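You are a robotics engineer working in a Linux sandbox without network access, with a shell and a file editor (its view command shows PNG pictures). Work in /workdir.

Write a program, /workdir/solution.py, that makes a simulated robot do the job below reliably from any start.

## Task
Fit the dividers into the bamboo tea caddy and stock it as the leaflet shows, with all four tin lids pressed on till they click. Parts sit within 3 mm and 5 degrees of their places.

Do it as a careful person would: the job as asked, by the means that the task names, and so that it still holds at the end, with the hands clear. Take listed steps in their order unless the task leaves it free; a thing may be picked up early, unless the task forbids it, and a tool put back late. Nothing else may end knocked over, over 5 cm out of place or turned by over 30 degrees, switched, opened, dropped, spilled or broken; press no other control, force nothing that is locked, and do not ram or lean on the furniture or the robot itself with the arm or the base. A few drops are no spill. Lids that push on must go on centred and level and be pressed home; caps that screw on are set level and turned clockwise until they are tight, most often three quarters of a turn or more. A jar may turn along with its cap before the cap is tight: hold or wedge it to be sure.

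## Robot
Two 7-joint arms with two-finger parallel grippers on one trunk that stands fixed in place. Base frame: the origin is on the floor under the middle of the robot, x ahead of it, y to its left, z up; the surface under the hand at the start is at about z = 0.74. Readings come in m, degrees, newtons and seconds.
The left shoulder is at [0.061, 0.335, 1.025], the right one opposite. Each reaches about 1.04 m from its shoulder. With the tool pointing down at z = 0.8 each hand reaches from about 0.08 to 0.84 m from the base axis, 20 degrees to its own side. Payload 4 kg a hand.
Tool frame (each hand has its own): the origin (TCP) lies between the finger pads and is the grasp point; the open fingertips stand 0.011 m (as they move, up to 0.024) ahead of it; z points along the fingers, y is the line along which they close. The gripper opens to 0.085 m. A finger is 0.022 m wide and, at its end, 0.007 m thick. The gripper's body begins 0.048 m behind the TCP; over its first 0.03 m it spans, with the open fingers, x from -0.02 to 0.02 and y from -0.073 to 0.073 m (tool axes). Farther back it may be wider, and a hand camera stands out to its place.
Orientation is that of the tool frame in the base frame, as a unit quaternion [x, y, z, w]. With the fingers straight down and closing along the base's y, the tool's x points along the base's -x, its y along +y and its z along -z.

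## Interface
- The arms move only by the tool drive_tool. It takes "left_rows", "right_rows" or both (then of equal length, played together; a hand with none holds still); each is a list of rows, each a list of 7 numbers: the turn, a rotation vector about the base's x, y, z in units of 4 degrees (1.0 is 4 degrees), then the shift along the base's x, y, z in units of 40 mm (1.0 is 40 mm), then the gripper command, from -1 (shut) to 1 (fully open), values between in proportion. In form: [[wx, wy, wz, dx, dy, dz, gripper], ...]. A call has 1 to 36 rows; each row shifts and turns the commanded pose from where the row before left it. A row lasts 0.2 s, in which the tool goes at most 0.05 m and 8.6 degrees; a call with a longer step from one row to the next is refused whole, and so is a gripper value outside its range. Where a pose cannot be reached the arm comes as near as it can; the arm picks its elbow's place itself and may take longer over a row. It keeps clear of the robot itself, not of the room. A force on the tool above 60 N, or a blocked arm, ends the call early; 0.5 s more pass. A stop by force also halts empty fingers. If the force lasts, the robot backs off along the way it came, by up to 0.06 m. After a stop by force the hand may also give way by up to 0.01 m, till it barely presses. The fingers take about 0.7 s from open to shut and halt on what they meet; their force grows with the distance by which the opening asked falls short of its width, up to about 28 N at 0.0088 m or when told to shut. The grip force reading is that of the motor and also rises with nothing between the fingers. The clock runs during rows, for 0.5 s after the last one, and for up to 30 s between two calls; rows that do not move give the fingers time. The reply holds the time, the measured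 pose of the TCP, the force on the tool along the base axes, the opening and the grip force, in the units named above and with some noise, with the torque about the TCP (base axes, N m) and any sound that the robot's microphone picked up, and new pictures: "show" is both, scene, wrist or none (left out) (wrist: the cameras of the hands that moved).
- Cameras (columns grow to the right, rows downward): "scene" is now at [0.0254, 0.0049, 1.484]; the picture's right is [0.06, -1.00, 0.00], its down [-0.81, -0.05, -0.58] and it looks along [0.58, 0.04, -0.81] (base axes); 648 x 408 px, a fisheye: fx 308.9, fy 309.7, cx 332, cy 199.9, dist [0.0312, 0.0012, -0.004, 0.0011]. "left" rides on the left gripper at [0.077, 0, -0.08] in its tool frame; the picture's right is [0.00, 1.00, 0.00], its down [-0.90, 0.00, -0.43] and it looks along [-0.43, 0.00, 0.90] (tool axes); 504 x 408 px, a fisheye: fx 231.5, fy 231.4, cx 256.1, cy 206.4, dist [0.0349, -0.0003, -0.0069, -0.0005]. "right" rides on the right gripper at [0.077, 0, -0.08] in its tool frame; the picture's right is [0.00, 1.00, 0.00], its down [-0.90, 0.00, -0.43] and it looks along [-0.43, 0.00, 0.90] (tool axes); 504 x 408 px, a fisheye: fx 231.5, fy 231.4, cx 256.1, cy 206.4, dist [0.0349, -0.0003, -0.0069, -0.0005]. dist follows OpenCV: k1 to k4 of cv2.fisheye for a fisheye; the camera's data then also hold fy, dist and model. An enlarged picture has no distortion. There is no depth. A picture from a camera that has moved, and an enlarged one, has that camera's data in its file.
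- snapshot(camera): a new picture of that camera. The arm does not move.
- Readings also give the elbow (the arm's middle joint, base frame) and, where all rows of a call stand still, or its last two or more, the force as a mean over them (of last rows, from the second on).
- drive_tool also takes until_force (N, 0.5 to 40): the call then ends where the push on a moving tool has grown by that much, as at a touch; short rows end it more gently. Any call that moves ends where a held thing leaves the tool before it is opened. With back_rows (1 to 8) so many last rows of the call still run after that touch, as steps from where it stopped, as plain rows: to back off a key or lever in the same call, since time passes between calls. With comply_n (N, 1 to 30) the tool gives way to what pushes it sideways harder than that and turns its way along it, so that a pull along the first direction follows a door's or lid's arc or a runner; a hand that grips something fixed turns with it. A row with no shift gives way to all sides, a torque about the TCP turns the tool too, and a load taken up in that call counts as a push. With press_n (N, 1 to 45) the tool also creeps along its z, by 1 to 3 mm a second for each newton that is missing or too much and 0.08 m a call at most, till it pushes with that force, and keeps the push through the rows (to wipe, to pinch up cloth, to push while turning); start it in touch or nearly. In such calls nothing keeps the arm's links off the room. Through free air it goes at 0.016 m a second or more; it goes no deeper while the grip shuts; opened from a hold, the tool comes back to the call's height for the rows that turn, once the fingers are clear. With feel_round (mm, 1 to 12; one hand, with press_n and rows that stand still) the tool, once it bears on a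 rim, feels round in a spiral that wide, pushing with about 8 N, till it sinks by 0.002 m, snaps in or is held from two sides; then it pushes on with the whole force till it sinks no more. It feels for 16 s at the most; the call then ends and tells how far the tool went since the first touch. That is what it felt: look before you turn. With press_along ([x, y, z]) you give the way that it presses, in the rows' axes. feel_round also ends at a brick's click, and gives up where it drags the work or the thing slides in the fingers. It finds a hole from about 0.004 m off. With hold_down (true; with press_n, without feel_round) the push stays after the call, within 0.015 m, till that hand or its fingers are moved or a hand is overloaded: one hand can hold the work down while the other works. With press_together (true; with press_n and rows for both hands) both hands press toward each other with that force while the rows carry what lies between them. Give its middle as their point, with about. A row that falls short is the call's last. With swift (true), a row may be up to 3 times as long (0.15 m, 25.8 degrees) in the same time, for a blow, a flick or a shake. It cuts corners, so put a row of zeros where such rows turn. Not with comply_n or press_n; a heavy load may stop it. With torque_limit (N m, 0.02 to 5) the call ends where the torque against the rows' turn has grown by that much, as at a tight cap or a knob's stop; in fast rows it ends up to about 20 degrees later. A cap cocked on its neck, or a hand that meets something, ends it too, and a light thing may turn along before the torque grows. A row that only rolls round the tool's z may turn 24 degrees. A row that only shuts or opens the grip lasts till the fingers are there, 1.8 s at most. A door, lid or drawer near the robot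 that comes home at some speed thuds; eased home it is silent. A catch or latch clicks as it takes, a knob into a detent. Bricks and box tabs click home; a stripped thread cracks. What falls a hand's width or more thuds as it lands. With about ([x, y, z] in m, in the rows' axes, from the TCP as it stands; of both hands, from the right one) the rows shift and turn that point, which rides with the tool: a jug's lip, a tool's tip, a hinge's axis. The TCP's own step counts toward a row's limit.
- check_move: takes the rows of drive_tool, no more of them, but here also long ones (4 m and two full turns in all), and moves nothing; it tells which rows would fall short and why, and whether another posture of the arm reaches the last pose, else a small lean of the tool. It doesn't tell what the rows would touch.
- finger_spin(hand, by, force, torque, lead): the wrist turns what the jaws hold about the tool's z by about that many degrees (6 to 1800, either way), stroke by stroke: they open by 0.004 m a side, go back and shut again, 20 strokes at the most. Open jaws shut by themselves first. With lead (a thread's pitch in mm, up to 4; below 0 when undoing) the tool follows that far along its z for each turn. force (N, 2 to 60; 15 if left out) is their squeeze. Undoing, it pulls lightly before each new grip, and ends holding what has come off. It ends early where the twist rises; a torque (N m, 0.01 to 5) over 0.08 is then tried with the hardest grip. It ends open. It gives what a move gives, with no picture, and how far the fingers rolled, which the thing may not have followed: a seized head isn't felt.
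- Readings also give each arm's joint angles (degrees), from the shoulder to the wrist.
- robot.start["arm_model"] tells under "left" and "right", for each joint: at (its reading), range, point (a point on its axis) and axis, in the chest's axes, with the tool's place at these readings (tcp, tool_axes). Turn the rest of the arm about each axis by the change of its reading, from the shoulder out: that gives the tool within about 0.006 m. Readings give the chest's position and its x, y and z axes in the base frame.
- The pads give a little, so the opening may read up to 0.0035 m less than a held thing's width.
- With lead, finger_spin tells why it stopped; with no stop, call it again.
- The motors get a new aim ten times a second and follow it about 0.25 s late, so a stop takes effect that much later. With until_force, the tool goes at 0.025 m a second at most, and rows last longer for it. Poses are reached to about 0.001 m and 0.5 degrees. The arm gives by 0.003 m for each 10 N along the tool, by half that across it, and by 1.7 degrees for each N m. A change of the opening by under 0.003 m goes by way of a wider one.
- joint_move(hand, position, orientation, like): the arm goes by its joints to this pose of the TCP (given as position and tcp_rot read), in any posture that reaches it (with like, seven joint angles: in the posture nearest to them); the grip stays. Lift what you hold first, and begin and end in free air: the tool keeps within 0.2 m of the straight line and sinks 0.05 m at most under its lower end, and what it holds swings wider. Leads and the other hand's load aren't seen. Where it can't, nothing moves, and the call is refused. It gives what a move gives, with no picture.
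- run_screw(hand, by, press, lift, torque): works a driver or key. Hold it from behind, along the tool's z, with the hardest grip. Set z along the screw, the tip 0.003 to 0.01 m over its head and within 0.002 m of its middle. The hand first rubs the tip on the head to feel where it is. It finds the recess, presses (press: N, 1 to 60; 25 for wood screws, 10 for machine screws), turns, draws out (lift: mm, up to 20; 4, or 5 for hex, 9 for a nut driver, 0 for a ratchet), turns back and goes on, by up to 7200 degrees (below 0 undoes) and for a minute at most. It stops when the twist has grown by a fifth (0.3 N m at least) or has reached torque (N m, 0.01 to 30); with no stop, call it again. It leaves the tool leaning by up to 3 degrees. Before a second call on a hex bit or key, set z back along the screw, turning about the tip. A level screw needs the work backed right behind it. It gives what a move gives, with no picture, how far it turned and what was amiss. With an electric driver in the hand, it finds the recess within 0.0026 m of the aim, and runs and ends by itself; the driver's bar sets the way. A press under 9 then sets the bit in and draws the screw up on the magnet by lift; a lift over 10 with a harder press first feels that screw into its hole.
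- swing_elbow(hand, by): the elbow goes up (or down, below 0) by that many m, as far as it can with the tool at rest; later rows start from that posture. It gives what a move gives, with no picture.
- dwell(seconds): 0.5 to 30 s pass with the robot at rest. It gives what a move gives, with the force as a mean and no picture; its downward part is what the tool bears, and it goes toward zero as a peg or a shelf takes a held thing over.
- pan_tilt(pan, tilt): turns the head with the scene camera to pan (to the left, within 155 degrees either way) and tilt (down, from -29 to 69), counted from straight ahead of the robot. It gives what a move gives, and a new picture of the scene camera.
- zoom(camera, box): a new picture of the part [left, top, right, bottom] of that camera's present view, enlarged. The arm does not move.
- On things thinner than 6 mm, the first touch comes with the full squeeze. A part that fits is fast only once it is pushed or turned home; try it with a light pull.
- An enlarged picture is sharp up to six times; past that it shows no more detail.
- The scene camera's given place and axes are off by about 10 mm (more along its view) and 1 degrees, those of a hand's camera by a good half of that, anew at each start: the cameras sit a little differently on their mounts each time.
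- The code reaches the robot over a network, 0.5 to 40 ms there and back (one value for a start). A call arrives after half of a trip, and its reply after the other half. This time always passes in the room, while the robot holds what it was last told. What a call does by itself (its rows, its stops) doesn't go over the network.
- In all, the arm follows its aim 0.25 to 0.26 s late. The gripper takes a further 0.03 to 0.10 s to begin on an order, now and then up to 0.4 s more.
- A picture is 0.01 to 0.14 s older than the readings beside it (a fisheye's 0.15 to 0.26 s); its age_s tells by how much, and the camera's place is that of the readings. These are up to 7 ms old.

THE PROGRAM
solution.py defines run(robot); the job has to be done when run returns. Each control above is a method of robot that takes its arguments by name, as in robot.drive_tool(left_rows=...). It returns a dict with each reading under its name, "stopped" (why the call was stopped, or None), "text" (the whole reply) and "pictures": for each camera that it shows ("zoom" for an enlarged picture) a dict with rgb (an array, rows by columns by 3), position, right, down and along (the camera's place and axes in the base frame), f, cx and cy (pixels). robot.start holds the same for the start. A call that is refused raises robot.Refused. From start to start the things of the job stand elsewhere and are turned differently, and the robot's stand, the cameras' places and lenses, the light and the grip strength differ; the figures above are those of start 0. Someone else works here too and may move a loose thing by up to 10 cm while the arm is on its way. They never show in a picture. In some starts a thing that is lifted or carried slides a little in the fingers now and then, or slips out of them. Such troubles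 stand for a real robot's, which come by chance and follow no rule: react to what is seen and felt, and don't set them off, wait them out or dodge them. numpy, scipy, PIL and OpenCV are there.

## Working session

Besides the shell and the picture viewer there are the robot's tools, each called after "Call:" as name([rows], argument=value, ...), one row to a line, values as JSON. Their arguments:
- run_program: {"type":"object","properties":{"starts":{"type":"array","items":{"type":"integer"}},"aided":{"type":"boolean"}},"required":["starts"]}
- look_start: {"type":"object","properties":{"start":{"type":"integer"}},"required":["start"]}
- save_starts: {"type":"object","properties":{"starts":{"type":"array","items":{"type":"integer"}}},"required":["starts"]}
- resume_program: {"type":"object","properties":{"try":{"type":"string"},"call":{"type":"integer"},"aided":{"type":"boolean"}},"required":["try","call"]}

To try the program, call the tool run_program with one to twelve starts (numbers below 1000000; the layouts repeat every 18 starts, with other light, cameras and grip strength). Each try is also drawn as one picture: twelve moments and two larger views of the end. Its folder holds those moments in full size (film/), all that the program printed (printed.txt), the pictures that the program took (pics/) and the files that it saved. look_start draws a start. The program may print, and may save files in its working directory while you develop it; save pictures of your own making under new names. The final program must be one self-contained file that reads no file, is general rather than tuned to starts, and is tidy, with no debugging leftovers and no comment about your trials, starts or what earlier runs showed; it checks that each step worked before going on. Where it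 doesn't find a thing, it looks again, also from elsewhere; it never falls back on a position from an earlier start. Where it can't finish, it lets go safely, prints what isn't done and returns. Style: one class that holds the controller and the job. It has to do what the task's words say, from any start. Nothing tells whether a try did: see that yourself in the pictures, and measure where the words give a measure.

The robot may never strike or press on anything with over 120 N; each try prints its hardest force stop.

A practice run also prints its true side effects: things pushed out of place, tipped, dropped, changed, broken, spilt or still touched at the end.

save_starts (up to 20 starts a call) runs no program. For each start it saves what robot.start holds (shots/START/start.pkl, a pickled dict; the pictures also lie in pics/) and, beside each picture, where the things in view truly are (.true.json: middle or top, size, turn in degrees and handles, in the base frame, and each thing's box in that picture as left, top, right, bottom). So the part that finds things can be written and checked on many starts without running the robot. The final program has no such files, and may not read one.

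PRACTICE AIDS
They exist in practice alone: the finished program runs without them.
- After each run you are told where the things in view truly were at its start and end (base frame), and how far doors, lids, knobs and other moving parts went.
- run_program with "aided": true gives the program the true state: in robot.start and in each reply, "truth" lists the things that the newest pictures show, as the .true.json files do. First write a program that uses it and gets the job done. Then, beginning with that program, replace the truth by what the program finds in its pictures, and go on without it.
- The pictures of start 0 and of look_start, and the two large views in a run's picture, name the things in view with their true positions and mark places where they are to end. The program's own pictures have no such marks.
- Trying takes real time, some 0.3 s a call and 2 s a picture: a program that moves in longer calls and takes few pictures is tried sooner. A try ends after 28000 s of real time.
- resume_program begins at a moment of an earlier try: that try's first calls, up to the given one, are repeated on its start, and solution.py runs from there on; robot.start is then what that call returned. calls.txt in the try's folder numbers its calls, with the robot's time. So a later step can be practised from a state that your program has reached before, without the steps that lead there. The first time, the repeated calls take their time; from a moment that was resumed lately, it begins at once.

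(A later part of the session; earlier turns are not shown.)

```bash
cd /workdir; sed -n 520,960p main.py
```

```text
    matches = []
    for c in cues:
        points, _, face, _ = placed(c.wire, F).swapaxes(0, 1)
        total, count = 0., 1e-4
        for view in views if c.colour else ():
            eye = view.F[:3, 3] - points
            seen = visible(view, points, solids, 0) & ((face * eye).sum(1) > .5 * np.linalg.norm(eye, axis=1))
            hsv = cv2.cvtColor(sample(view.rgb, project(view, points)[None]) / 255, cv2.COLOR_RGB2HSV)[0]
            total, count = total + c.sign * (likeness(hsv, c.colour) - .5) @ seen, count + seen.sum()
        if count > 1:
            matches.append(.55 + .9 * total / count)
    return np.prod(matches) ** (1 / len(matches)) if matches else .5


def level_grid(area, z, cell):
    y, x = np.mgrid[area[1]:area[3]:cell, area[0]:area[2]:cell]
    return np.dstack([x, y, np.full_like(x, z)])


def from_above(view, grid, solids):
    """A view redrawn on a level grid: each cell's weight, its colour, and its edge as a doubled angle."""
    coarse = grid[1::3, 1::3]
    eye = view.F[:3, 3] - coarse
    weight = np.clip(eye[..., 2] / np.linalg.norm(eye, axis=2) - .3, 0, 1) ** 3
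    weight[weight > 0] *= visible(view, coarse[weight > 0], solids, .006)
    rgb = sample(view.rgb, project(view, grid))
    gx, gy = cv2.Scharr(rgb, -1, 1, 0) / 16, cv2.Scharr(rgb, -1, 0, 1) / 16
    edge = np.dstack([(gx * gx - gy * gy).sum(2), 2 * (gx * gy).sum(2)])
    weight = cv2.resize(weight.astype(np.float32), grid.shape[1::-1], interpolation=cv2.INTER_NEAREST_EXACT)
    return NS(weight=weight[..., None], hsv=cv2.cvtColor(rgb / 255, cv2.COLOR_RGB2HSV),
              edge=edge / (np.linalg.norm(edge, axis=2, keepdims=True) + 600))


def evidence(cues, views, area, z, solids, cell):
    """Yields each cue with a level map of what speaks for it in all the views. What none of them shows counts one half."""
    for height in {c.wire[0, 0, 2] for c in cues}:
        level = [c for c in cues if c.wire[0, 0, 2] == height]
        grid, total, sums = level_grid(area, z + height, cell), 1e-4, [0.] * len(level)
        for view in views:
            seen = from_above(view, grid, solids)
            total = total + seen.weight
            for i, c in enumerate(level):
                sums[i] += seen.weight * (c.sign * (likeness(seen.hsv, c.colour)[..., None] - .5) if c.colour else seen.edge)
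        for c, summed in zip(level, sums):
            yield c, .5 + summed / total if c.colour else np.dstack([.5e-4 / total, summed / total])


def search(kind, views, area, z, solids=(), cell=.002, yaws=None, count=1):
    """The likeliest places of a kind of thing in an area, best first."""
    maps = list(evidence(kind.cues, views, area, z, list(solids), cell))
    size = max(np.hypot(*c.wire[:, 0, :2].T).max() for c in kind.cues)
    r, best, best_yaw = int(size / cell) + 2, 0., 0.
    for yaw in np.arange(0, max(kind.turn, 1), np.degrees(1.5 * cell / size)) if yaws is None else yaws:
        score = 1.
        for c, layers in maps:
            at = np.round(apply(frame(yaw=yaw), c.wire[:, 0]) / cell).astype(int) + r
            tx, ty, _ = apply(frame(yaw=yaw), c.wire[:, 1]).T
            match = 0.
            for layer, value in zip(cv2.split(layers), (1., ty * ty - tx * tx, -2 * tx * ty)):
                kernel = np.zeros((2 * r + 1, 2 * r + 1), np.float32)
                np.add.at(kernel, (at[:, 1], at[:, 0]), value / len(at))
                match = match + cv2.filter2D(layer, -1, kernel, borderType=cv2.BORDER_CONSTANT)
            score = score * np.maximum(match, 0)
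        best, best_yaw = np.maximum(best, score), np.where(score > best, yaw, best_yaw)
    places, grid = [], level_grid(area, z, cell)
    for _ in range(count):
        peak = np.unravel_index(best.argmax(), best.shape)
        places.append(NS(score=best[peak] ** (1 / len(maps)), F=frame(grid[peak], best_yaw[peak])))
        best[np.linalg.norm(grid - grid[peak], axis=2) < .025] = 0
    return places


def around(F, radius):
    x, y = F[:2, 3]
    return x - radius, y - radius, x + radius, y + radius


def grasp_of(kind, lean, offset):
    """The hand's frame in the frame of a thing that it grips from above."""
    slope = np.sin(np.radians(lean))
    tip = [offset + .008 * slope, 0, kind.height - kind.depth + .011 * abs(slope)]
    return frame(tip, pitch=-lean) @ frame(fingertip(kind.width) * UP)


def turns_of(kind):
    """The turns about its upright axis at which a thing can be gripped."""
    return np.arange(0, 360, min(kind.turn, 180) or 15)


# ---------------------------------------------------------------- the job

class TeaCaddyJob:
    """A step that fails raises RuntimeError and is tried again; a thing that is nowhere raises LookupError."""

    LEANS = (0, 10, 20, 30, 40)
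    CLEAR = .145              # over the table: what moves above this passes over everything but the leaflet
    RISE = .052               # straight travel that frees a part from the caddy, or the fingers from a part
    ALLOWED = .002            # a part that is farther off its place is centred again
    BACK = .09                # how far from a part the hand that takes it over has its first look
    TABLE_AREA = (.2, -.74, 1.1, .84)

    def __init__(self, robot):
        self.robot = robot
        self.now = robot.start
        self.mount = {camera: np.eye(4) for camera in ('left', 'right', 'scene')}
        self.gap = {hand: OPEN for hand in SHOULDER}
        self.gains, self.aim, self.parked = {}, {}, set()
        self.table = TABLE
        self.things, self.tried = [], []
        self.caddy = self.held = self.lost = None

    # ------------------------------------------------------------ moving

    def pose(self, hand):
        F = frame(self.now[hand + '_position'])
        F[:3, :3] = Rotation.from_quat(self.now[hand + '_tcp_rot']).as_matrix()
        return F @ TOOL

    def station(self, hand):
        return station_of(hand, self.aim[hand])

    def drive(self, hand, stations, rest=0, **options):
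        """Sends one row for each station, and rows of rest after them. False if the move was cut short."""
        grip, rows, aims = 2 * self.gap[hand] / OPEN - 1, [], [self.aim[hand]]
        for station in stations:
            aim, goal = aims[-1].copy(), hand_frame(station)
            shift = np.round(goal[:3, 3] - aim[:3, 3], 4)
            turn = np.round(Rotation.from_matrix(goal[:3, :3] @ aim[:3, :3].T).as_rotvec(degrees=True), 1)
            aim[:3, 3] += shift
            aim[:3, :3] = Rotation.from_rotvec(turn, degrees=True).as_matrix() @ aim[:3, :3]
            aims.append(aim)
            rows.append([*turn / 4, *shift / .04, grip])
        rows += [[0, 0, 0, 0, 0, 0, grip]] * rest
        self.parked.discard(hand)
        for first in range(0, len(rows), 36):
            self.now = self.robot.drive_tool(**{hand + '_rows': rows[first:first + 36]}, **options)
            self.aim[hand], pose, stop = aims[min(first + 36, len(stations))], self.pose(hand), self.now['stopped']
            if stop and 'now the measured one' in stop:
                self.aim[hand] = pose
            elif stop:
                self.aim[hand] = min(aims, key=lambda aim: np.linalg.norm((aim - pose)[:3, 3]))
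                self.aim[hand][2, 3] = pose[2, 3]
            self.check_grip()
            if stop:
                return False
        return True

    def check_grip(self):
        held = self.held
        if held and self.now[held.hand + '_finger_gap'] < held.least_gap:
            held.thing.F = self.pose(held.hand) @ held.F
            self.lost, self.held = held.thing, None
            raise RuntimeError(f'the {held.thing.name} slipped out of the fingers')

    def move(self, hand, way, step=.04, rest=0):
        """Moves through free air, by way of the stations. At rest, a miss beyond the usual scatter is allowed for."""
        if not self.drive(hand, paced([self.station(hand), *way], step, eased=True), rest):
            raise RuntimeError(f"the {hand} hand was stopped on its way: {self.now['stopped']}")
        miss = inverse(self.aim[hand]) @ self.pose(hand)
        shift, turn = miss[:3, 3] * 1000, Rotation.from_matrix(miss[:3, :3]).as_rotvec(degrees=True)
        if np.linalg.norm(shift) > 20:
            self.aim[hand] = self.pose(hand)
            raise RuntimeError(f'the {hand} hand fell short')
        if rest:
            self.aim[hand] = self.aim[hand] @ nudge(np.r_[shift - shift.clip(-1, 1), turn - turn.clip(-.45, .45)])

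    def feel(self, hand, way, force, step=.004):
        """Moves slowly and stops at a touch. True if nothing was touched."""
        return self.drive(hand, paced([self.station(hand), *way], step), until_force=force)

    def set_gap(self, hand, gap):
        self.gap[hand] = float(np.clip(gap, 0, OPEN))
        self.drive(hand, [], rest=4)

    def holds(self, hand):
        return self.held is not None and self.held.hand == hand

    def safe_height(self, hand):
        return self.table + self.CLEAR + (max(-self.held.F[2, 3], .025) if self.holds(hand) else .025)

    def rise(self, hand, rest=0):
        if self.station(hand)[2] < self.safe_height(hand) - .005:
            self.move(hand, column(hand, self.station(hand), self.safe_height(hand))[1:], .02, rest)

    def travel(self, hand, station, alone=True):
        """Goes to a station, from a natural posture if the hand is empty. If alone, the other arm is parked first."""
        if alone:
            self.park(OTHER[hand])
        if not self.holds(hand) and self.wound_up(hand):
            self.park(hand)
        self.cross(hand, station)

    def cross(self, hand, station):
        """Goes to a station high over the table and round the leaflet."""
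        self.rise(hand)
        start, tall = self.station(hand), self.solids(only='leaflet')
        points = np.vstack([hand_skin(self.gap[hand]), self.held.skin]) if self.holds(hand) else hand_skin(self.gap[hand])
        for pull in (0, .06, .12, .2, .3):
            way = [blend(start, station, t, pull) for t in np.linspace(0, 1, 25)[1:]]
            if all(self.crowding(apply(hand_frame(s), points), tall) < 2 for s in way[:-1]):
                return self.move(hand, way, rest=3)
        raise RuntimeError('the leaflet is in the way')

    def wound_up(self, hand, limit=55):
        _, shoulder, upper_arm, _, forearm, wrist, _ = self.now[hand + '_joint angles']
        return abs(upper_arm) > limit or abs(forearm) > limit + 20 or shoulder < -10 or wrist < 5

    def park(self, hand):
        """Takes an empty hand out to its own side, and unwinds the arm there if its posture has drifted."""
        if hand in self.parked:
            return
        station = np.array([.3, .62 * SIDE[hand], 1.08, 50 * SIDE[hand], 0, 0])
        if hand in self.aim:
            with suppress(RuntimeError):
                self.cross(hand, station)
        if hand not in self.aim or self.wound_up(hand, 25) or np.linalg.norm(self.pose(hand)[:3, 3] - station[:3]) > .02:
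            for lean in (0, 45, 80):
                F = hand_frame(station) @ frame(HAND * UP, pitch=-lean) @ frame(-HAND * UP)
                with suppress(self.robot.Refused):
                    turn = Rotation.from_matrix((F @ TOOL)[:3, :3]).as_quat()
                    self.now = self.robot.joint_move(hand=hand, position=list(F[:3, 3]), orientation=list(turn), like=POSTURE)
                    break
            self.aim[hand] = self.pose(hand)
            self.move(hand, [station])
        self.parked.add(hand)

    # ------------------------------------------------------------ seeing

    def look(self, camera):
        picture = self.robot.snapshot(camera=camera)['pictures'][camera]
        given = frame(picture['position'])
        given[:3, :3] = Rotation.from_matrix(np.c_[picture['right'], picture['down'], picture['along']]).as_matrix()
        own = [] if camera == 'scene' else [(self.pose(camera), s) for s in fingers(max(self.now[camera + '_finger_gap'], 0))]
        view = NS(camera=camera, raw=np.asarray(picture['rgb']), given=given, F=given @ self.mount[camera], fingers=own,
                  f=np.array([picture['f'], picture['fy']]), c=np.array([picture['cx'], picture['cy']]), dist=picture['dist'])
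        return develop(view, self.gains[camera] if camera in self.gains else gains_for([view]))

    def solids(self, *without, only=None):
        return [(t.F, s) for t in self.things if not any(t is w for w in without) and only in (None, t.name) for s in t.kind.solids]

    def look_from(self, hand, station):
        """A picture from a station, or from as near to it as the arm and the leaflet allow."""
        station = within_reach(hand, station)
        station[0] += max(.25 - wrist_of(station)[0], 0)
        while self.crowding(apply(hand_frame(station), hand_skin(OPEN)), self.solids(only='leaflet')):
            station[0] -= .03
        self.gap[hand] = OPEN
        self.travel(hand, station)
        return self.look(hand)

    def overview(self, hand, heading=0):
        """Pictures straight down on this hand's half of the table."""
        return [self.look_from(hand, np.array([x, y * SIDE[hand], self.table + .31, heading, 25, 0]))
                for x, y in ((.36, .5), (.74, .48), (.74, .16), (.36, .16))]

    def views_round(self, F, hand=None):
        """Pictures of a place from five sides, with the nearer hand unless one is named."""
        middle, views = np.r_[F[:2, 3], self.table + RIM], []
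        hand = hand or min(SHOULDER, key=lambda hand: np.linalg.norm(middle - SHOULDER[hand]))
        for turn, lean, span in ((-100, 5, .24), (-45, 25, .28), (0, 15, .2), (45, 0, .27), (100, 15, .23)):
            heading = bearing(hand, middle) + turn
            place = middle + apply(frame(yaw=heading, pitch=-lean), [span / 4 - .077, 0, span - .08])
            place[2] = max(place[2], self.table + self.CLEAR + .04)
            views.append(self.look_from(hand, np.r_[place, heading, lean, 0]))
        return views

    def calibrate(self, camera, views, fixed=None):
        """Finds how a camera sits on its mount from its pictures of the caddy's rim. Returns the caddy's frame."""
        kind = self.caddy.kind
        yaws = yaw_of(self.caddy.F) + np.arange(-8, 9, 2)
        found = [search(kind, [v], around(self.caddy.F, .24), self.table, cell=.004, yaws=yaws)[0] for v in views]
        fits = [fit(kind.wire, f.F, [v], [4, 4, 8, .7, .7, 1.5]) for f, v in zip(found, views)]
        base = max(fits, key=lambda f: f.quality).F if fixed is None else fixed
        base, x = frame([*base[:2, 3], self.table], yaw_of(base)), np.zeros(10)
        free = float(fixed is None)

        def caddy_at(x):
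            return base @ nudge(free * np.r_[x[:3], 0, 0, x[3]])

        def errors(x):
            misses = []
            for f in fits:
                for t in f.tracks * bool(f.quality > .7 * max(g.quality for g in fits)):
                    miss = project(t.view, apply(caddy_at(x), t.local), t.view.given @ nudge(x[4:])) - t.found
                    misses.append((miss * t.normal).sum(1) * np.sqrt(t.weight))
            return np.concatenate([*misses, x / [100, 100, 3, 30, 30, 30, 30, 3, 3, 3]])

        for scale in (2, .3, .3):
            x = least_squares(errors, x, loss='cauchy', f_scale=scale).x
            residue = np.median(abs(errors(x)))
            self.mount[camera] = nudge(x[4:])
            for v in views:
                v.F = v.given @ self.mount[camera]
            fits = [fit(kind.wire, caddy_at(x), [v], [1.5, 1.5, 1.5, .2, .2, .3]) for v in views]
        if residue > .3 or min(f.quality for f in fits) < .3 or abs(base[2, 3] + free * x[2] / 1000 - TABLE) > .015:
            raise RuntimeError(f'the {camera} camera does not see the caddy in one place')
        return max((caddy_at(x) @ frame(yaw=turn) for turn in (0, 180)), key=lambda F: fit(kind.ring, F, views, [.5, .5, 1, 0, 0, 0]).quality)

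    def find_caddy(self):
        for pan, tilt in ((0, 48), (25, 55), (-25, 55)):
            self.robot.pan_tilt(pan=pan, tilt=tilt)
            self.robot.dwell(seconds=.5)
            found, = search(KINDS['caddy'], [self.look('scene')], self.TABLE_AREA, self.table, cell=.004)
            if found.score > .62:
                return found.F
        raise LookupError('the caddy is not to be seen')

    def survey(self):
        """Calibrates the cameras on the empty caddy, then finds the leaflet and every part."""
        for hand in SHOULDER:
            self.park(hand)
        self.caddy = new_thing('caddy', self.find_caddy())
        self.things, views = [self.caddy], []
        for hand in SHOULDER:
            wide = self.overview(hand)
            self.gains[hand] = gains_for(wide)
            close = self.views_round(self.caddy.F, hand)
            self.caddy.F = self.calibrate(hand, close)
            self.table = self.caddy.F[2, 3]
            for v in wide:
                develop(v, self.gains[hand]).F = v.given @ self.mount[hand]
            views += wide + close
            self.park(hand)
        scene = self.look('scene')
        self.calibrate('scene', [scene], fixed=self.caddy.F)
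        found, = search(KINDS['leaflet'], [scene], (.4, -.7, 1.3, .7), self.table, cell=.006, yaws=np.arange(-30, 31, 2))
        if found.score > .52:
            F = fit(KINDS['leaflet'].wire, found.F, views, [12, 12, 0, 0, 0, 2]).F
            self.things.append(new_thing('leaflet', F))
        needed = [step[0] for step in STEPS]
        for name in sorted(needed, key=list(KINDS).index):
            thing = new_thing(name)
            if not self.locate(thing, views, self.TABLE_AREA):
                self.seek(thing)
            self.things.append(thing)
        return True

    def locate(self, thing, views, area):
        """Looks for a thing standing in an area and, if it is there, takes its place from the views."""
        kind, others, best = thing.kind, self.solids(thing), 0.
        for place in search(kind, views, area, self.table + .002, others, .003 if kind.family == 'divider' else .002, count=5):
            if place.score > (.72 if kind.family == 'divider' else .58):
                result = fit(kind.wire, place.F, views, [2, 2, 2, 0, 0, 2 * bool(kind.turn)], others)
                if result.quality > .25 and place.score * result.quality > best:
                    thing.F, best = result.F, place.score * result.quality
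        return best > 0

    def locate_fallen(self, thing, views, area, least):
        """Looks for a thing in an area, standing or lying, level or aslant, on the table or on top of other things."""
        others, best = self.solids(thing), least
        for kind in (thing.kind.upright, *thing.kind.upright.fallen):
            for height in (.002, .024, .046, .07):
                for place in search(kind, views, area, self.table + height, others, .003, count=4):
                    ends = (place.F, place.F @ HALF_TURN) if kind.turn == 360 else (place.F,)
                    fits = [fit(kind.wire, F, views, kind.leeway, others, .005) for F in ends]
                    result = max(fits, key=lambda f: f.quality * agreement(kind.marks, f.F, views, others))
                    result = fit(kind.wire, result.F, views, kind.leeway / 2, others, .005)
                    seen = min(sum(t.share for t in result.tracks) / 3, 1)
                    merit = result.quality * seen * agreement(kind.cues, result.F, views, others)
                    if merit > best and result.F[2, 3] > self.table - .006:
                        best, thing.kind, thing.F = merit, kind, result.F
        return best > least

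    def seek(self, thing):
        """Finds a thing that is not in its place: round that place first, then over the whole table from other sides."""
        for heading, least in ((0, .42), (35, .36), (-35, .28))[thing.F is None:]:
            if heading:
                views = self.overview('left', heading) + self.overview('right', -heading)
                if not self.locate_fallen(thing, views, self.TABLE_AREA, .15):
                    continue
            for _ in range(2):
                before, views = thing.F, self.views_round(thing.F)
                if not self.locate_fallen(thing, views, around(before, .35), least):
                    break
                if np.linalg.norm((thing.F - before)[:2, 3]) < .08:
                    return self.follow_moved(views[2])
        raise LookupError(f'the {thing.name} is nowhere to be seen')

    def in_its_place(self, thing, view):
        """Whether the view shows a thing where it is believed to be; None if that place is hidden."""
        kind, others = thing.kind, self.solids(thing)
        outline = apply(thing.F, kind.cues[0].wire[:, 0])
        eye = view.F[:3, 3] - outline.mean(0)
        if eye[2] < .6 * np.linalg.norm(eye) or visible(view, outline, others, .006).mean() < .6:
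            return None
        result = fit(kind.wire, thing.F, [view], [1, 1, 1, 0, 0, 1], others)
        if result.quality > .55 and np.linalg.norm((result.F - thing.F)[:2, 3]) < .005:
            return True
        size = np.linalg.norm(outline - outline.mean(0), axis=1).max()
        places = search(kind, [view], around(thing.F, size + .03), thing.F[2, 3], others, yaws=[yaw_of(thing.F)], count=3)
        return any(p.score > .55 and np.linalg.norm((p.F - thing.F)[:2, 3]) < .008 for p in places)

    def follow_moved(self, view):
        """Finds the loose parts again that the view no longer shows in their places. True if there were any."""
        moved = False
        for thing in self.loose():
            if self.in_its_place(thing, view) is False:
                before = thing.F
                if self.locate(thing, [view], around(before, .15 + thing.kind.solids[0].half[0])):
                    moved |= np.linalg.norm((thing.F - before)[:2, 3]) > .005 or abs(wrap(yaw_of(thing.F) - yaw_of(before), thing.kind.turn or 1)) > 5
        return moved

    def stocked(self):
        return [t for t in self.things if t.place is not None]

    def loose(self):
        return [t for t in self.things[1:] if t.name != 'leaflet' and t.place is None and not (self.held and t is self.held.thing)]

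    def fit_caddy(self, view, spread):
        """Lays the caddy's rim, together with the top edges of what is in it, on a view."""
        caddy = self.caddy
        wire = np.vstack([caddy.kind.wire, *[placed(t.kind.cues[0].wire, t.place) for t in self.stocked()]])
        return fit(wire, caddy.F, [view], [spread, spread, .7, .1, .1, spread / 3], self.solids(), margin=-.001)

    def move_caddy(self, F):
        self.caddy.F = frame(F[:3, 3], yaw_of(F))
        for thing in self.stocked():
            thing.F = self.caddy.F @ thing.place

    def follow_caddy(self, *views):
        """Takes the caddy's place from the first view; the others help if it has to be searched for."""
        caddy, result = self.caddy, self.fit_caddy(views[0], 2)
        if result.quality < .35:
            before, others = caddy.F, self.solids(caddy, *self.stocked())
            found, = search(caddy.kind, views, around(before, .3), self.table, others, .003, yaw_of(before) + np.arange(-60, 61, 1.5))
            self.move_caddy(found.F)
            result = self.fit_caddy(views[0], 3)
            if result.quality < .35:
                self.move_caddy(before)
                raise RuntimeError('the caddy is not where it was')
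        self.move_caddy(result.F)

    def watch(self, hand, F):
        """Posts the free hand beside the other one, where it sees a part on its way to F from the side."""
        posts, axis = [], np.outer(np.linspace(0, HAND, 8), UP)
        busy = np.vstack([apply(G, axis) for G in (self.pose(OTHER[hand]), F @ inverse(self.held.F))])
        for angle in SIDE[hand] * np.arange(50, 181, 10):
            out = frame(yaw=angle)[:3, 0]
            for lean in (55, 45, 35):
                station = np.r_[F[:2, 3] + .26 * out[:2], self.table + self.CLEAR + .26 - .004 * lean, angle - SIDE[hand] * 180, lean, 0]
                apart = np.linalg.norm(apply(hand_frame(station), axis)[:, None] - busy, axis=2).min()
```

```bash
cd /workdir; sed -n 960,1440p main.py
```

```text
                apart = np.linalg.norm(apply(hand_frame(station), axis)[:, None] - busy, axis=2).min()
                near = self.crowding(apply(hand_frame(station), hand_skin(OPEN)), self.solids(only='leaflet')) + max(.24 - apart, 0) / .01
                posts.append((strain(hand, station) + near + 5 * (out @ F[:3, 0]) ** 2 - lean / 30, station))
        self.travel(hand, min(posts, key=lambda post: post[0])[1], alone=False)

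    def inspect(self, base):
        """Measures how the held part sits in the fingers and, in the same pictures, where its base is."""
        held, caddy, thing = self.held, self.caddy, self.held.thing
        views, pose = [self.look(held.hand)], self.pose(held.hand)
        thing.F = pose @ held.F
        if base:
            side = self.look(OTHER[held.hand])
            side.fingers += views[0].fingers
            views.append(side)
            self.follow_caddy(*views)
            side.F = caddy.F @ inverse(self.fit_caddy(side, 1.5).F) @ side.F
        if base and base is not caddy:
            base.F = fit(base.kind.wire, base.F, views, [.7, .7, 0, 0, 0, 0], self.solids(base)).F
            base.place = inverse(caddy.F) @ base.F
        turn = .4 * bool(thing.kind.turn)
        fits = [fit(thing.kind.wire, pose @ F, views, [reach, .4, 1.5 * reach, .3, reach, turn], self.solids(thing))
                for F in (held.gripped, held.F) for reach in (1.5, 7)]
        thing.F = max(fits, key=lambda f: f.count * (f.quality - .3)).F
        held.F = inverse(pose) @ thing.F

    # ------------------------------------------------------------ planning

    @staticmethod
    def crowding(points, solids):
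        """A cost that grows as the points come near the solids; infinite where they would touch."""
        cost = 0.
        for F, solid in solids:
            near = points[(abs(points - apply(F, solid.middle)) < abs(F[:3, :3]) @ solid.half + .012).all(1)]
            gap = distance(near, F, solid).min() if len(near) else 1.
            if gap < .002:
                return np.inf
            cost += 3 * max(1 - gap / .012, 0) ** 2
        return cost

    def approach(self, kind, F, hand, grasp, room, solids):
        """The cheapest way for a hand to come down on a thing at F, or to set it down there. What was tried costs more."""
        own, best = hand_skin(kind.width, kind.width + room), NS(cost=np.inf)
        laden = np.vstack([own, apply(inverse(grasp), np.vstack([skin(s, .008) for s in kind.solids]))])
        solids = [(G, s) for G, s in solids if np.linalg.norm((apply(G, s.middle) - F[:3, 3])[:2]) < .3 + np.hypot(*s.half[:2])]
        top = self.table + self.CLEAR + max(grasp[2, 3], .025)
        for turn in turns_of(kind):
            station = station_of(hand, F @ frame(yaw=turn) @ grasp)
            cost = strain(hand, station + self.RISE * LIFT) + (station[5] / 25) ** 2
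            cost += sum((abs(station - s) < [.02, .02, .02, 20, 15, 15]).all() for s in self.tried)
            if cost < best.cost:
                way, points = column(hand, station, top), apply(hand_frame(station), own)
                cost += strain(hand, way[-1]) / 4 + (self.crowding(points, solids) if points[:, 2].min() > self.table - .004 else np.inf)
            if cost < best.cost:
                drawn_in = [s for s in way if np.hypot(*(s - station)[:2]) > .002]
                cost += max([self.crowding(apply(hand_frame(s), laden), solids) for s in drawn_in], default=0)
            if cost < best.cost:
                best = NS(cost=cost, turn=turn, station=station)
        return best

    def meeting(self, giver, kind, hold, grasp):
        """The cheapest way for a hand that holds a lying thing to offer it to the other one. The two hands form a V."""
        own = [(np.eye(4), s) for s in HAND_BODY + fingers(kind.width + .015)]
        taker, points, best = OTHER[giver], hand_skin(kind.upright.width, kind.upright.width + .02), NS(cost=np.inf)
        for turn in turns_of(kind.upright)[::1 if kind.upright.turn else 2]:
            way = [hold @ kind.rest @ frame(back * UP, turn) @ grasp for back in np.linspace(0, self.BACK, 4)]
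            swept = np.vstack([apply(F, points) for F in (*way, frame(-.03 * UP) @ way[0])])
            near = self.crowding(swept, own)
            if near < best.cost:
                up, across = (v / np.linalg.norm(v) for v in (UP + way[0][:3, 2] + 1e-6, SIDE[giver] * (UP - way[0][:3, 2])))
                vee = np.eye(4)
                vee[:3, :3] = np.cross(across, up), across, up
                for yaw, roll in np.mgrid[-50:51:25, -15:16:15].reshape(2, -1).T:
                    F = frame([.5, 0, self.table + self.CLEAR + .07], yaw, -10, roll) @ vee
                    cost = near + (yaw / 60) ** 2 + strain(giver, station_of(giver, F))
                    cost += max(strain(taker, station_of(taker, F @ G)) for G in (way[0], way[-1]))
                    if cost < best.cost:
                        best = NS(cost=cost, turn=turn, station=station_of(giver, F))
        return best

    def grasps(self, kind):
        return [(grasp_of(kind, lean, offset), (lean / 20) ** 2) for lean in self.LEANS for offset in kind.offsets]

    def picks(self, thing, solids):
        """Every grip in which a thing can be taken from where it is."""
        for hand in SHOULDER:
            for grasp, cost in self.grasps(thing.kind):
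                for room, penalty in ((.02, 0), (.012, 1)):
                    pick = self.approach(thing.kind, thing.F, hand, grasp, room, solids)
                    if pick.cost < np.inf:
                        yield NS(thing=thing, hand=hand, grasp=grasp, room=room, pick=pick, first=None, aside=None, cost=pick.cost + penalty + cost)
                        break

    def plans(self, thing, solids):
        """Every way to get a thing upright into a hand. One that has fallen is first picked up by the other hand."""
        picks = sorted(self.picks(thing, solids), key=lambda p: p.cost)
        if thing.kind is thing.kind.upright:
            return picks
        plans = []
        for hand in SHOULDER:
            for first in [p for p in picks if p.hand != hand][:3]:
                hold = inverse(frame(yaw=first.pick.turn) @ first.grasp)
                for grasp, cost in self.grasps(thing.kind.upright):
                    cost += first.cost + self.meeting(first.hand, thing.kind, hold, grasp).cost
                    plans.append(NS(thing=thing, hand=hand, grasp=grasp, first=first, aside=None, cost=cost))
        return sorted(plans, key=lambda p: p.cost)

    def plan(self, thing, goal, *without):
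        """The cheapest single move of a thing to a goal."""
        solids = self.solids(thing, *without)
        return self.cheapest(self.plans(thing, solids), goal, solids)

    def cheapest(self, plans, goal, solids):
        best = NS(cost=np.inf)
        for plan in plans:
            if plan.cost < best.cost:
                put = self.approach(plan.thing.kind.upright, goal, plan.hand, plan.grasp, .012, solids)
                best = min(best, NS(**{**vars(plan), 'put': put, 'cost': plan.cost + put.cost}), key=lambda p: p.cost)
        return best

    def bare_spots(self, kind):
        """Level, empty places on the table, those nearest to the middle of the robot's reach first."""
        for hand in SHOULDER:
            self.park(hand)
        grid = level_grid((.28, -.6, .86, .66), self.table, .004)
        seen = from_above(self.look('scene'), grid, self.solids())
        bare = (seen.weight[..., 0] > 0) & (np.linalg.norm(seen.edge, axis=2) < .4) & (seen.hsv[..., 2] > .4)
        room = cv2.distanceTransform(np.pad(bare, 1).astype(np.uint8), cv2.DIST_L2, 5)[1:-1, 1:-1] * .004
        spots, size = [], max(s.half[:2].max() for s in kind.solids)
        for spot in sorted(grid[room > min(1.5 * size, size + .015) + .006], key=lambda p: np.hypot(p[0] - .5, p[1])):
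            if all(np.linalg.norm(spot - other) > .04 for other in spots):
                spots.append(spot)
        return [frame(spot, yaw_of(self.caddy.F)) for spot in spots]

    def plan_aside(self, thing, worth):
        """The cheapest move of a thing to a bare spot; worth tells the cost of what follows, with the thing there."""
        solids, before, best, options = self.solids(thing), (thing.F, thing.kind), NS(cost=np.inf), 0
        plans = self.plans(thing, solids)
        for goal in self.bare_spots(thing.kind.upright) if plans else ():
            plan = self.cheapest(plans, goal, solids)
            if plan.cost < best.cost:
                thing.F, thing.kind = goal, thing.kind.upright
                plan.cost, plan.aside = plan.cost + worth(), goal
                thing.F, thing.kind = before
                best = min(best, plan, key=lambda p: p.cost)
            options += best.cost < np.inf
            if options >= 6:
                break
        return best

    def ways_out(self, thing, solids):
        return min((p.cost for p in self.picks(thing, solids)), default=np.inf)

    def moves(self, parts, goal):
        """The moves that get one of the parts nearer to a goal, in the order in which they are preferred."""
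        movable = [t for t in self.loose() if t.kind.family != 'divider']
        in_place = [(goal, s) for s in parts[0].kind.upright.solids]
        for other in movable:        # a part that this one would shut in is taken out first
            solids = self.solids(other)
            if other.name != parts[0].name and not any(self.picks(other, solids + in_place)) and any(self.picks(other, solids)):
                yield self.plan_aside(other, lambda: self.ways_out(other, solids + in_place))
        yield min((self.plan(thing, goal) for thing in parts), key=lambda p: p.cost)
        for thing in parts:          # a part that no grip takes all the way is set down in between
            if thing.kind.family != 'divider':
                yield self.plan_aside(thing, lambda: self.plan(thing, goal).cost)
        for thing in parts:          # a neighbour of the part or of its goal that is in the way is set aside
            near = [t for t in movable if t is not thing and min(np.linalg.norm((t.F - F)[:2, 3]) for F in (thing.F, goal)) < .22]
            for other in near:
                if self.plan(thing, goal, other).cost < np.inf:
                    yield self.plan_aside(other, lambda: self.plan(thing, goal).cost)
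            for other in near:
                if self.ways_out(thing, self.solids(thing, other)) < self.ways_out(thing, self.solids(thing)):
                    yield self.plan_aside(other, lambda: self.ways_out(thing, self.solids(thing)))

    # ------------------------------------------------------------ handling

    def aim_at(self, plan, view):
        """Measures the thing of a plan anew. Returns its frame, turned to suit the grip, and how well it showed."""
        thing, kind = plan.thing, plan.thing.kind
        result = fit(kind.wire, thing.F, [view], [2, 2, 1, 0, 0, 1.5 * bool(kind.turn)], self.solids(thing))
        thing.F = result.F
        frames = [thing.F @ frame(yaw=turn) for turn in turns_of(kind)]
        return min(frames, key=lambda F: abs(station_of(plan.hand, F @ plan.grasp)[3] - plan.pick.station[3])), result.quality

    def grip(self, plan):
        """Closes the fingers on the thing of a plan, after a look from afar and one from close by."""
        if plan.first:
            self.grip(plan.first)
            return self.hand_over(plan)
        thing, hand, kind = plan.thing, plan.hand, plan.thing.kind
        self.gap[hand] = kind.width + plan.room
        self.travel(hand, column(hand, plan.pick.station, self.safe_height(hand))[-1])
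        view = self.look(hand)
        if thing.place is not None:
            self.follow_caddy(view)
        elif self.follow_moved(view):
            raise RuntimeError('something has been moved')
        elif self.in_its_place(thing, view) is False:
            self.seek(thing)
            raise RuntimeError(f'the {thing.name} was not in its place')
        F, from_far = self.aim_at(plan, view)
        over, before = station_of(hand, F @ frame((kind.depth + .008) * UP) @ plan.grasp), thing.F
        self.tried.append(plan.pick.station)
        self.move(hand, column(hand, over, self.safe_height(hand))[::-1], .02, rest=3)
        F, from_near = self.aim_at(plan, self.look(hand))
        if from_near < .45 * from_far:
            thing.F = before
            raise RuntimeError(f'the {thing.name} is no longer under the hand')
        self.close_on(thing, kind, F, hand, plan.grasp)
        if kind is not kind.upright:
            self.held.F = self.held.gripped = self.held.F @ inverse(F) @ thing.F

    def close_on(self, thing, kind, F, hand, grasp):
        """Brings the open fingers down round a thing at F and shuts them."""
        way = [station_of(hand, F @ frame(back * UP) @ grasp) for back in (.8 * kind.depth + .006, 0)]
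        if not self.feel(hand, way, 6) and (inverse(F @ grasp) @ self.pose(hand))[2, 3] > .004:
            raise RuntimeError(f'the fingers met something beside the {thing.name}')
        self.set_gap(hand, kind.width - kind.squeeze)
        least = max(kind.width - .0045, .002)
        if not least < self.now[hand + '_finger_gap'] < kind.width + .004:
            raise RuntimeError(f'the fingers missed the {thing.name}')
        hold = inverse(self.pose(hand)) @ F
        hold = frame([hold[0, 3], 0, hold[2, 3]], pitch=np.degrees(np.arcsin(hold[0, 2])))
        thing.kind, thing.place = kind, None
        self.held = NS(thing=thing, hand=hand, F=hold, gripped=hold, least_gap=least, origin=F,
                       skin=apply(hold, np.vstack([skin(s, .01) for s in kind.solids])))

    def hand_over(self, plan):
        """Passes the lying part that one hand holds to the other, which checks that it is offered the top end."""
        thing, lying, giver, taker, held = plan.thing, plan.thing.kind, self.held.hand, plan.hand, self.held
        kind = lying.upright
        self.move(giver, [self.station(giver) + .015 * LIFT], .008)
        for _ in range(3):
            meeting = self.meeting(giver, lying, held.F, plan.grasp)
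            if meeting.cost == np.inf:
                break
            self.travel(giver, meeting.station)
            F = self.held_frame() @ lying.rest @ frame(yaw=meeting.turn)
            self.gap[taker] = kind.width + .02
            self.travel(taker, station_of(taker, F @ frame(self.BACK * UP) @ plan.grasp), alone=False)
            F, view = self.offered(kind, F, taker, 4)
            ends = [agreement(lying.marks, F @ frame(yaw=-meeting.turn) @ inverse(lying.rest) @ G, [view], []) for G in (np.eye(4), HALF_TURN)]
            if ends[1] > ends[0] + .3:
                held.F = held.gripped = held.F @ HALF_TURN
                continue
            try:
                self.move(taker, [station_of(taker, F @ frame((kind.depth + .008) * UP) @ plan.grasp)], .02, rest=3)
                self.close_on(thing, kind, self.offered(kind, F, taker, 2)[0], taker, plan.grasp)
            except RuntimeError:
                self.back_off(taker, kind)
                raise
            self.held.origin = None
            return self.back_off(giver, lying)
        raise RuntimeError(f'the {thing.name} could not be handed over')

    def offered(self, kind, F, hand, spread):
        """Measures where the part is that the other hand offers at about F."""
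        view, giver = self.look(hand), OTHER[hand]
        view.fingers += [(self.pose(giver), s) for s in fingers(self.now[giver + '_finger_gap'])]
        return fit(kind.wire, F, [view], np.array([1, 1, .7, .3, .3, .3 * bool(kind.turn)]) * spread).F, view

    def back_off(self, hand, kind):
        self.set_gap(hand, kind.width + .015)
        self.move(hand, [station_of(hand, self.aim[hand] @ frame((kind.depth + .04) * UP))], .015)

    def held_frame(self):
        return self.pose(self.held.hand) @ self.held.F

    def station_for(self, F):
        """The station that brings the held part to F."""
        return station_of(self.held.hand, F @ inverse(self.held.F))

    def put(self, base, place):
        """Carries the held part to a place in the frame of its base, or, with no base, to a place on the table."""
        thing, hand = self.held.thing, self.held.hand
        fitting = thing.kind.family if base else None

        def target(height=0.):
            return frame(height * UP) @ (base.F @ place if base else place)

        self.move(hand, [self.station(hand) + .015 * LIFT], .008)
        self.travel(hand, column(hand, self.station_for(target()), self.safe_height(hand))[-1])
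        if base:
            self.watch(OTHER[hand], target())
        self.inspect(base)
        entry = .02 if fitting == 'lid' else self.RISE
        self.move(hand, column(hand, self.station_for(target(entry)), self.safe_height(hand))[::-1], .02, rest=3)
        for _ in range(4):
            self.inspect(base)
            self.move(hand, [self.station_for(target(entry - .004))], .004)
            if fitting == 'divider':
                self.slot_in(hand, target())
            elif self.feel(hand, [self.station_for(target(.01))], 5):
                self.feel(hand, [self.station_for(target(-.008))], 4, .0015)
            left = (self.held_frame() - target())[2, 3]
            if left < (.004 if fitting in ('divider', 'lid') else .012) and (fitting != 'lid' or self.press_on(base)):
                return
            self.move(hand, [self.station(hand) + .01 * LIFT, self.station_for(target(entry))], .01, rest=3)
        raise RuntimeError(f'the {thing.name} does not go in')

    def slot_in(self, hand, target):
        """Dips one end of a divider into its groove, slides it home there, levels it and pushes it down."""
        half, rim = self.held.thing.kind.solids[0].half[0], RIM - FLOOR
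        dip = np.degrees(.011 / 2 / half)

        def at(along, height, pitch):
            return self.station_for(target @ frame([half + along, 0, height], pitch=pitch) @ frame([-half, 0, 0]))

        self.move(hand, [at(-.002, rim + .01, dip)], .003)
        if not self.feel(hand, [at(-.002, rim - .006, dip)], 7, .003):
            return
        self.drive(hand, paced([self.station(hand), at(.001, rim - .006, dip)], .0015))
        if self.feel(hand, [at(.001, rim - .007, 0), at(.001, .005, 0)], 12, .003):
            self.feel(hand, [at(.0005, -.005, 0)], 8, .0015)

    def press_on(self, tin):
        """Presses the held lid home. True if it clicked; the hand then holds the shut tin."""
        held = self.held
        for force in (22, 20):
            self.feel(held.hand, [self.station(held.hand) - .015 * LIFT], force, .0015)
            if any(sound in self.now.get('heard', '') for sound in ('snap', 'click')):
                self.things = [t for t in self.things if t is not held.thing]
                tin.kind, tin.place = KINDS['shut tin'], None
                held.thing, held.origin = tin, tin.F
                held.F = held.gripped = held.F @ frame(-LID_SEAT * UP)
                return True
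        return False

    def settle(self):
        """Sets the held part down anew in its compartment until the readings have it in the middle."""
        thing, hand, lead = self.held.thing, self.held.hand, np.zeros(3)
        goal = self.caddy.F @ thing.goal
        for attempt in range(5):
            F = self.held_frame()
            miss, askew = (F - goal)[:3, 3] * [1, 1, 0], wrap(yaw_of(F) - yaw_of(goal), thing.kind.turn or 1)
            if np.linalg.norm(miss) < .0007 + .0001 * attempt and abs(askew) < 1.5:
                return
            lead -= .4 * miss * bool(attempt)
            station = self.station_for(frame([*(goal[:3, 3] + lead)[:2], F[2, 3]], yaw_of(F) - askew))
            self.move(hand, [self.station(hand) + .004 * LIFT, station + .004 * LIFT], .003)
            self.feel(hand, [station - .008 * LIFT], 3, .0015)

    def release(self):
        thing, hand, F, self.held = self.held.thing, self.held.hand, self.held_frame(), None
        thing.F = frame(F[:3, 3], yaw_of(F))
        self.set_gap(hand, thing.kind.width + .012)
        self.move(hand, [self.station(hand) + (thing.kind.depth + .005) * LIFT], .012)
        self.rise(hand, rest=3)

    def leave_in_caddy(self):
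        """Centres the held part and lets go of it. Returns how far it then is off its place."""
        thing, hand = self.held.thing, self.held.hand
        if thing.kind.play:
            self.settle()
        self.release()
        view = self.look(hand)
        self.follow_caddy(view)
        return self.misfit(thing, [view])

    def misfit(self, thing, views):
        """Measures how far a part is off its goal, a degree counting as 0.6 mm; infinite if it is not down in it."""
        kind = thing.kind
        result = fit(kind.wire, thing.F, views, [2, 2, 1.5, .5, .5, 2 * bool(kind.turn)], self.solids(thing))
        found = inverse(self.caddy.F) @ result.F
        error = inverse(thing.goal) @ found
        off = max(np.hypot(*error[:2, 3]), abs(wrap(yaw_of(error), kind.turn or 1)) * .0006)
        if result.quality < .2 or abs(error[2, 3]) > .004 or off > (.0035 if kind.family == 'divider' else .007):
            thing.F, thing.place = result.F, None
            return np.inf
        thing.place = frame([*found[:2, 3], thing.goal[2, 3]], yaw_of(found))
        thing.F = self.caddy.F @ thing.place
        return off * kind.play

    def put_away(self):
        """Sets the held part down where it came from, or else on a bare spot."""
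        held = self.held
        for places in (lambda: [held.origin] * (held.origin is not None), lambda: self.bare_spots(held.thing.kind)):
            for F in places():
                put = self.approach(held.thing.kind, F, held.hand, inverse(held.F), .012, self.solids(held.thing))
                if put.cost < np.inf:
                    self.put(None, F @ frame(yaw=put.turn))
                    return self.release()
        raise RuntimeError(f'there is no room to set the {held.thing.name} down')

    def recover(self):
        """Clears up after a move that failed: a part still held is set down, and one that slipped out is found again."""
        if self.held:
            self.put_away()
        for hand in set(self.aim) - self.parked:
            if self.station(hand)[2] < self.safe_height(hand) - .005:
                self.set_gap(hand, max(self.gap[hand], min(self.now[hand + '_finger_gap'] + .012, self.gap[hand] + .022)))
                self.rise(hand, rest=3)
        if self.lost:
            self.seek(self.lost)
            self.lost = None
        for hand in SHOULDER:
            self.park(hand)

    # ------------------------------------------------------------ the steps

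    def persist(self, attempt, tries):
        """Repeats an attempt until it returns True."""
        for tried in range(tries):
            try:
                if tried:
                    self.recover()
                if attempt():
                    return
            except RuntimeError as trouble:
                print(f'Trying again: {trouble}.')
        raise LookupError(f'{tries} tries failed')

    def stock(self, parts, base, place):
        """Brings one of the parts to a place in the frame of its base."""
        def attempt():
            if base.kind is KINDS['shut tin']:
                return True
            plan = next((p for p in self.moves(parts, base.F @ place) if p.cost < np.inf), None)
            if plan is None:
                self.seek(parts[0])
                raise RuntimeError(f'there was no way to bring the {parts[0].name}')
            self.grip(plan)
            if plan.aside is not None:
                self.put(None, plan.aside @ frame(yaw=plan.put.turn))
                return self.release()
            plan.thing.goal = place
            self.tried.append(plan.put.station)
            self.put(base, place @ frame(yaw=plan.put.turn))
            parts[:] = [plan.thing]
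            return self.leave_in_caddy() < np.inf

        self.tried = []
        self.persist(attempt, 12)

    def review(self):
        """Looks at the stocked caddy from all round and corrects what is off its place. True if nothing was."""
        caddy = self.caddy
        for hand in SHOULDER:
            self.park(hand)
        views = self.views_round(caddy.F)
        self.follow_caddy(*views[::-1])
        self.move_caddy(fit(caddy.kind.wire, caddy.F, views, [1.5, 1.5, .7, .1, .1, .5], self.solids(caddy)).F)
        misfits = [(t, self.misfit(t, views)) for t in self.things if t.goal is not None and t.kind.family != 'divider']
        for thing, off in misfits:
            if off == np.inf:
                self.stock([thing], caddy, thing.goal)
            elif off > self.ALLOWED:
                plan = self.plan(thing, thing.F)
                if plan.cost < np.inf:
                    self.grip(plan)
                    self.leave_in_caddy()
        return all(off <= self.ALLOWED for _, off in misfits)

    def stand_clear(self):
        """Sets down what a hand still holds and parks both arms."""
        try:
            self.lost = None
            self.recover()
        except (RuntimeError, self.robot.Refused):
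            if self.held:
                self.feel(self.held.hand, [self.station(self.held.hand) - (self.held_frame()[2, 3] - self.table + .005) * LIFT], 5)
                self.release()
        for hand in SHOULDER:
            self.park(hand)

    def run(self):
        to_do = [name for name, _, _ in STEPS] + ['the last check']
        try:
            self.persist(self.survey, 3)
            for name, base, place in STEPS:
                self.stock([t for t in self.loose() if t.name == name], next(t for t in self.things if t.name == base), place)
                to_do.pop(0)
            self.persist(self.review, 4)
        except (LookupError, self.robot.Refused) as trouble:
            print(f'Stopped: {trouble}. Not done:', ', '.join(to_do))
        self.stand_clear()


def run(robot):
    TeaCaddyJob(robot).run()
```

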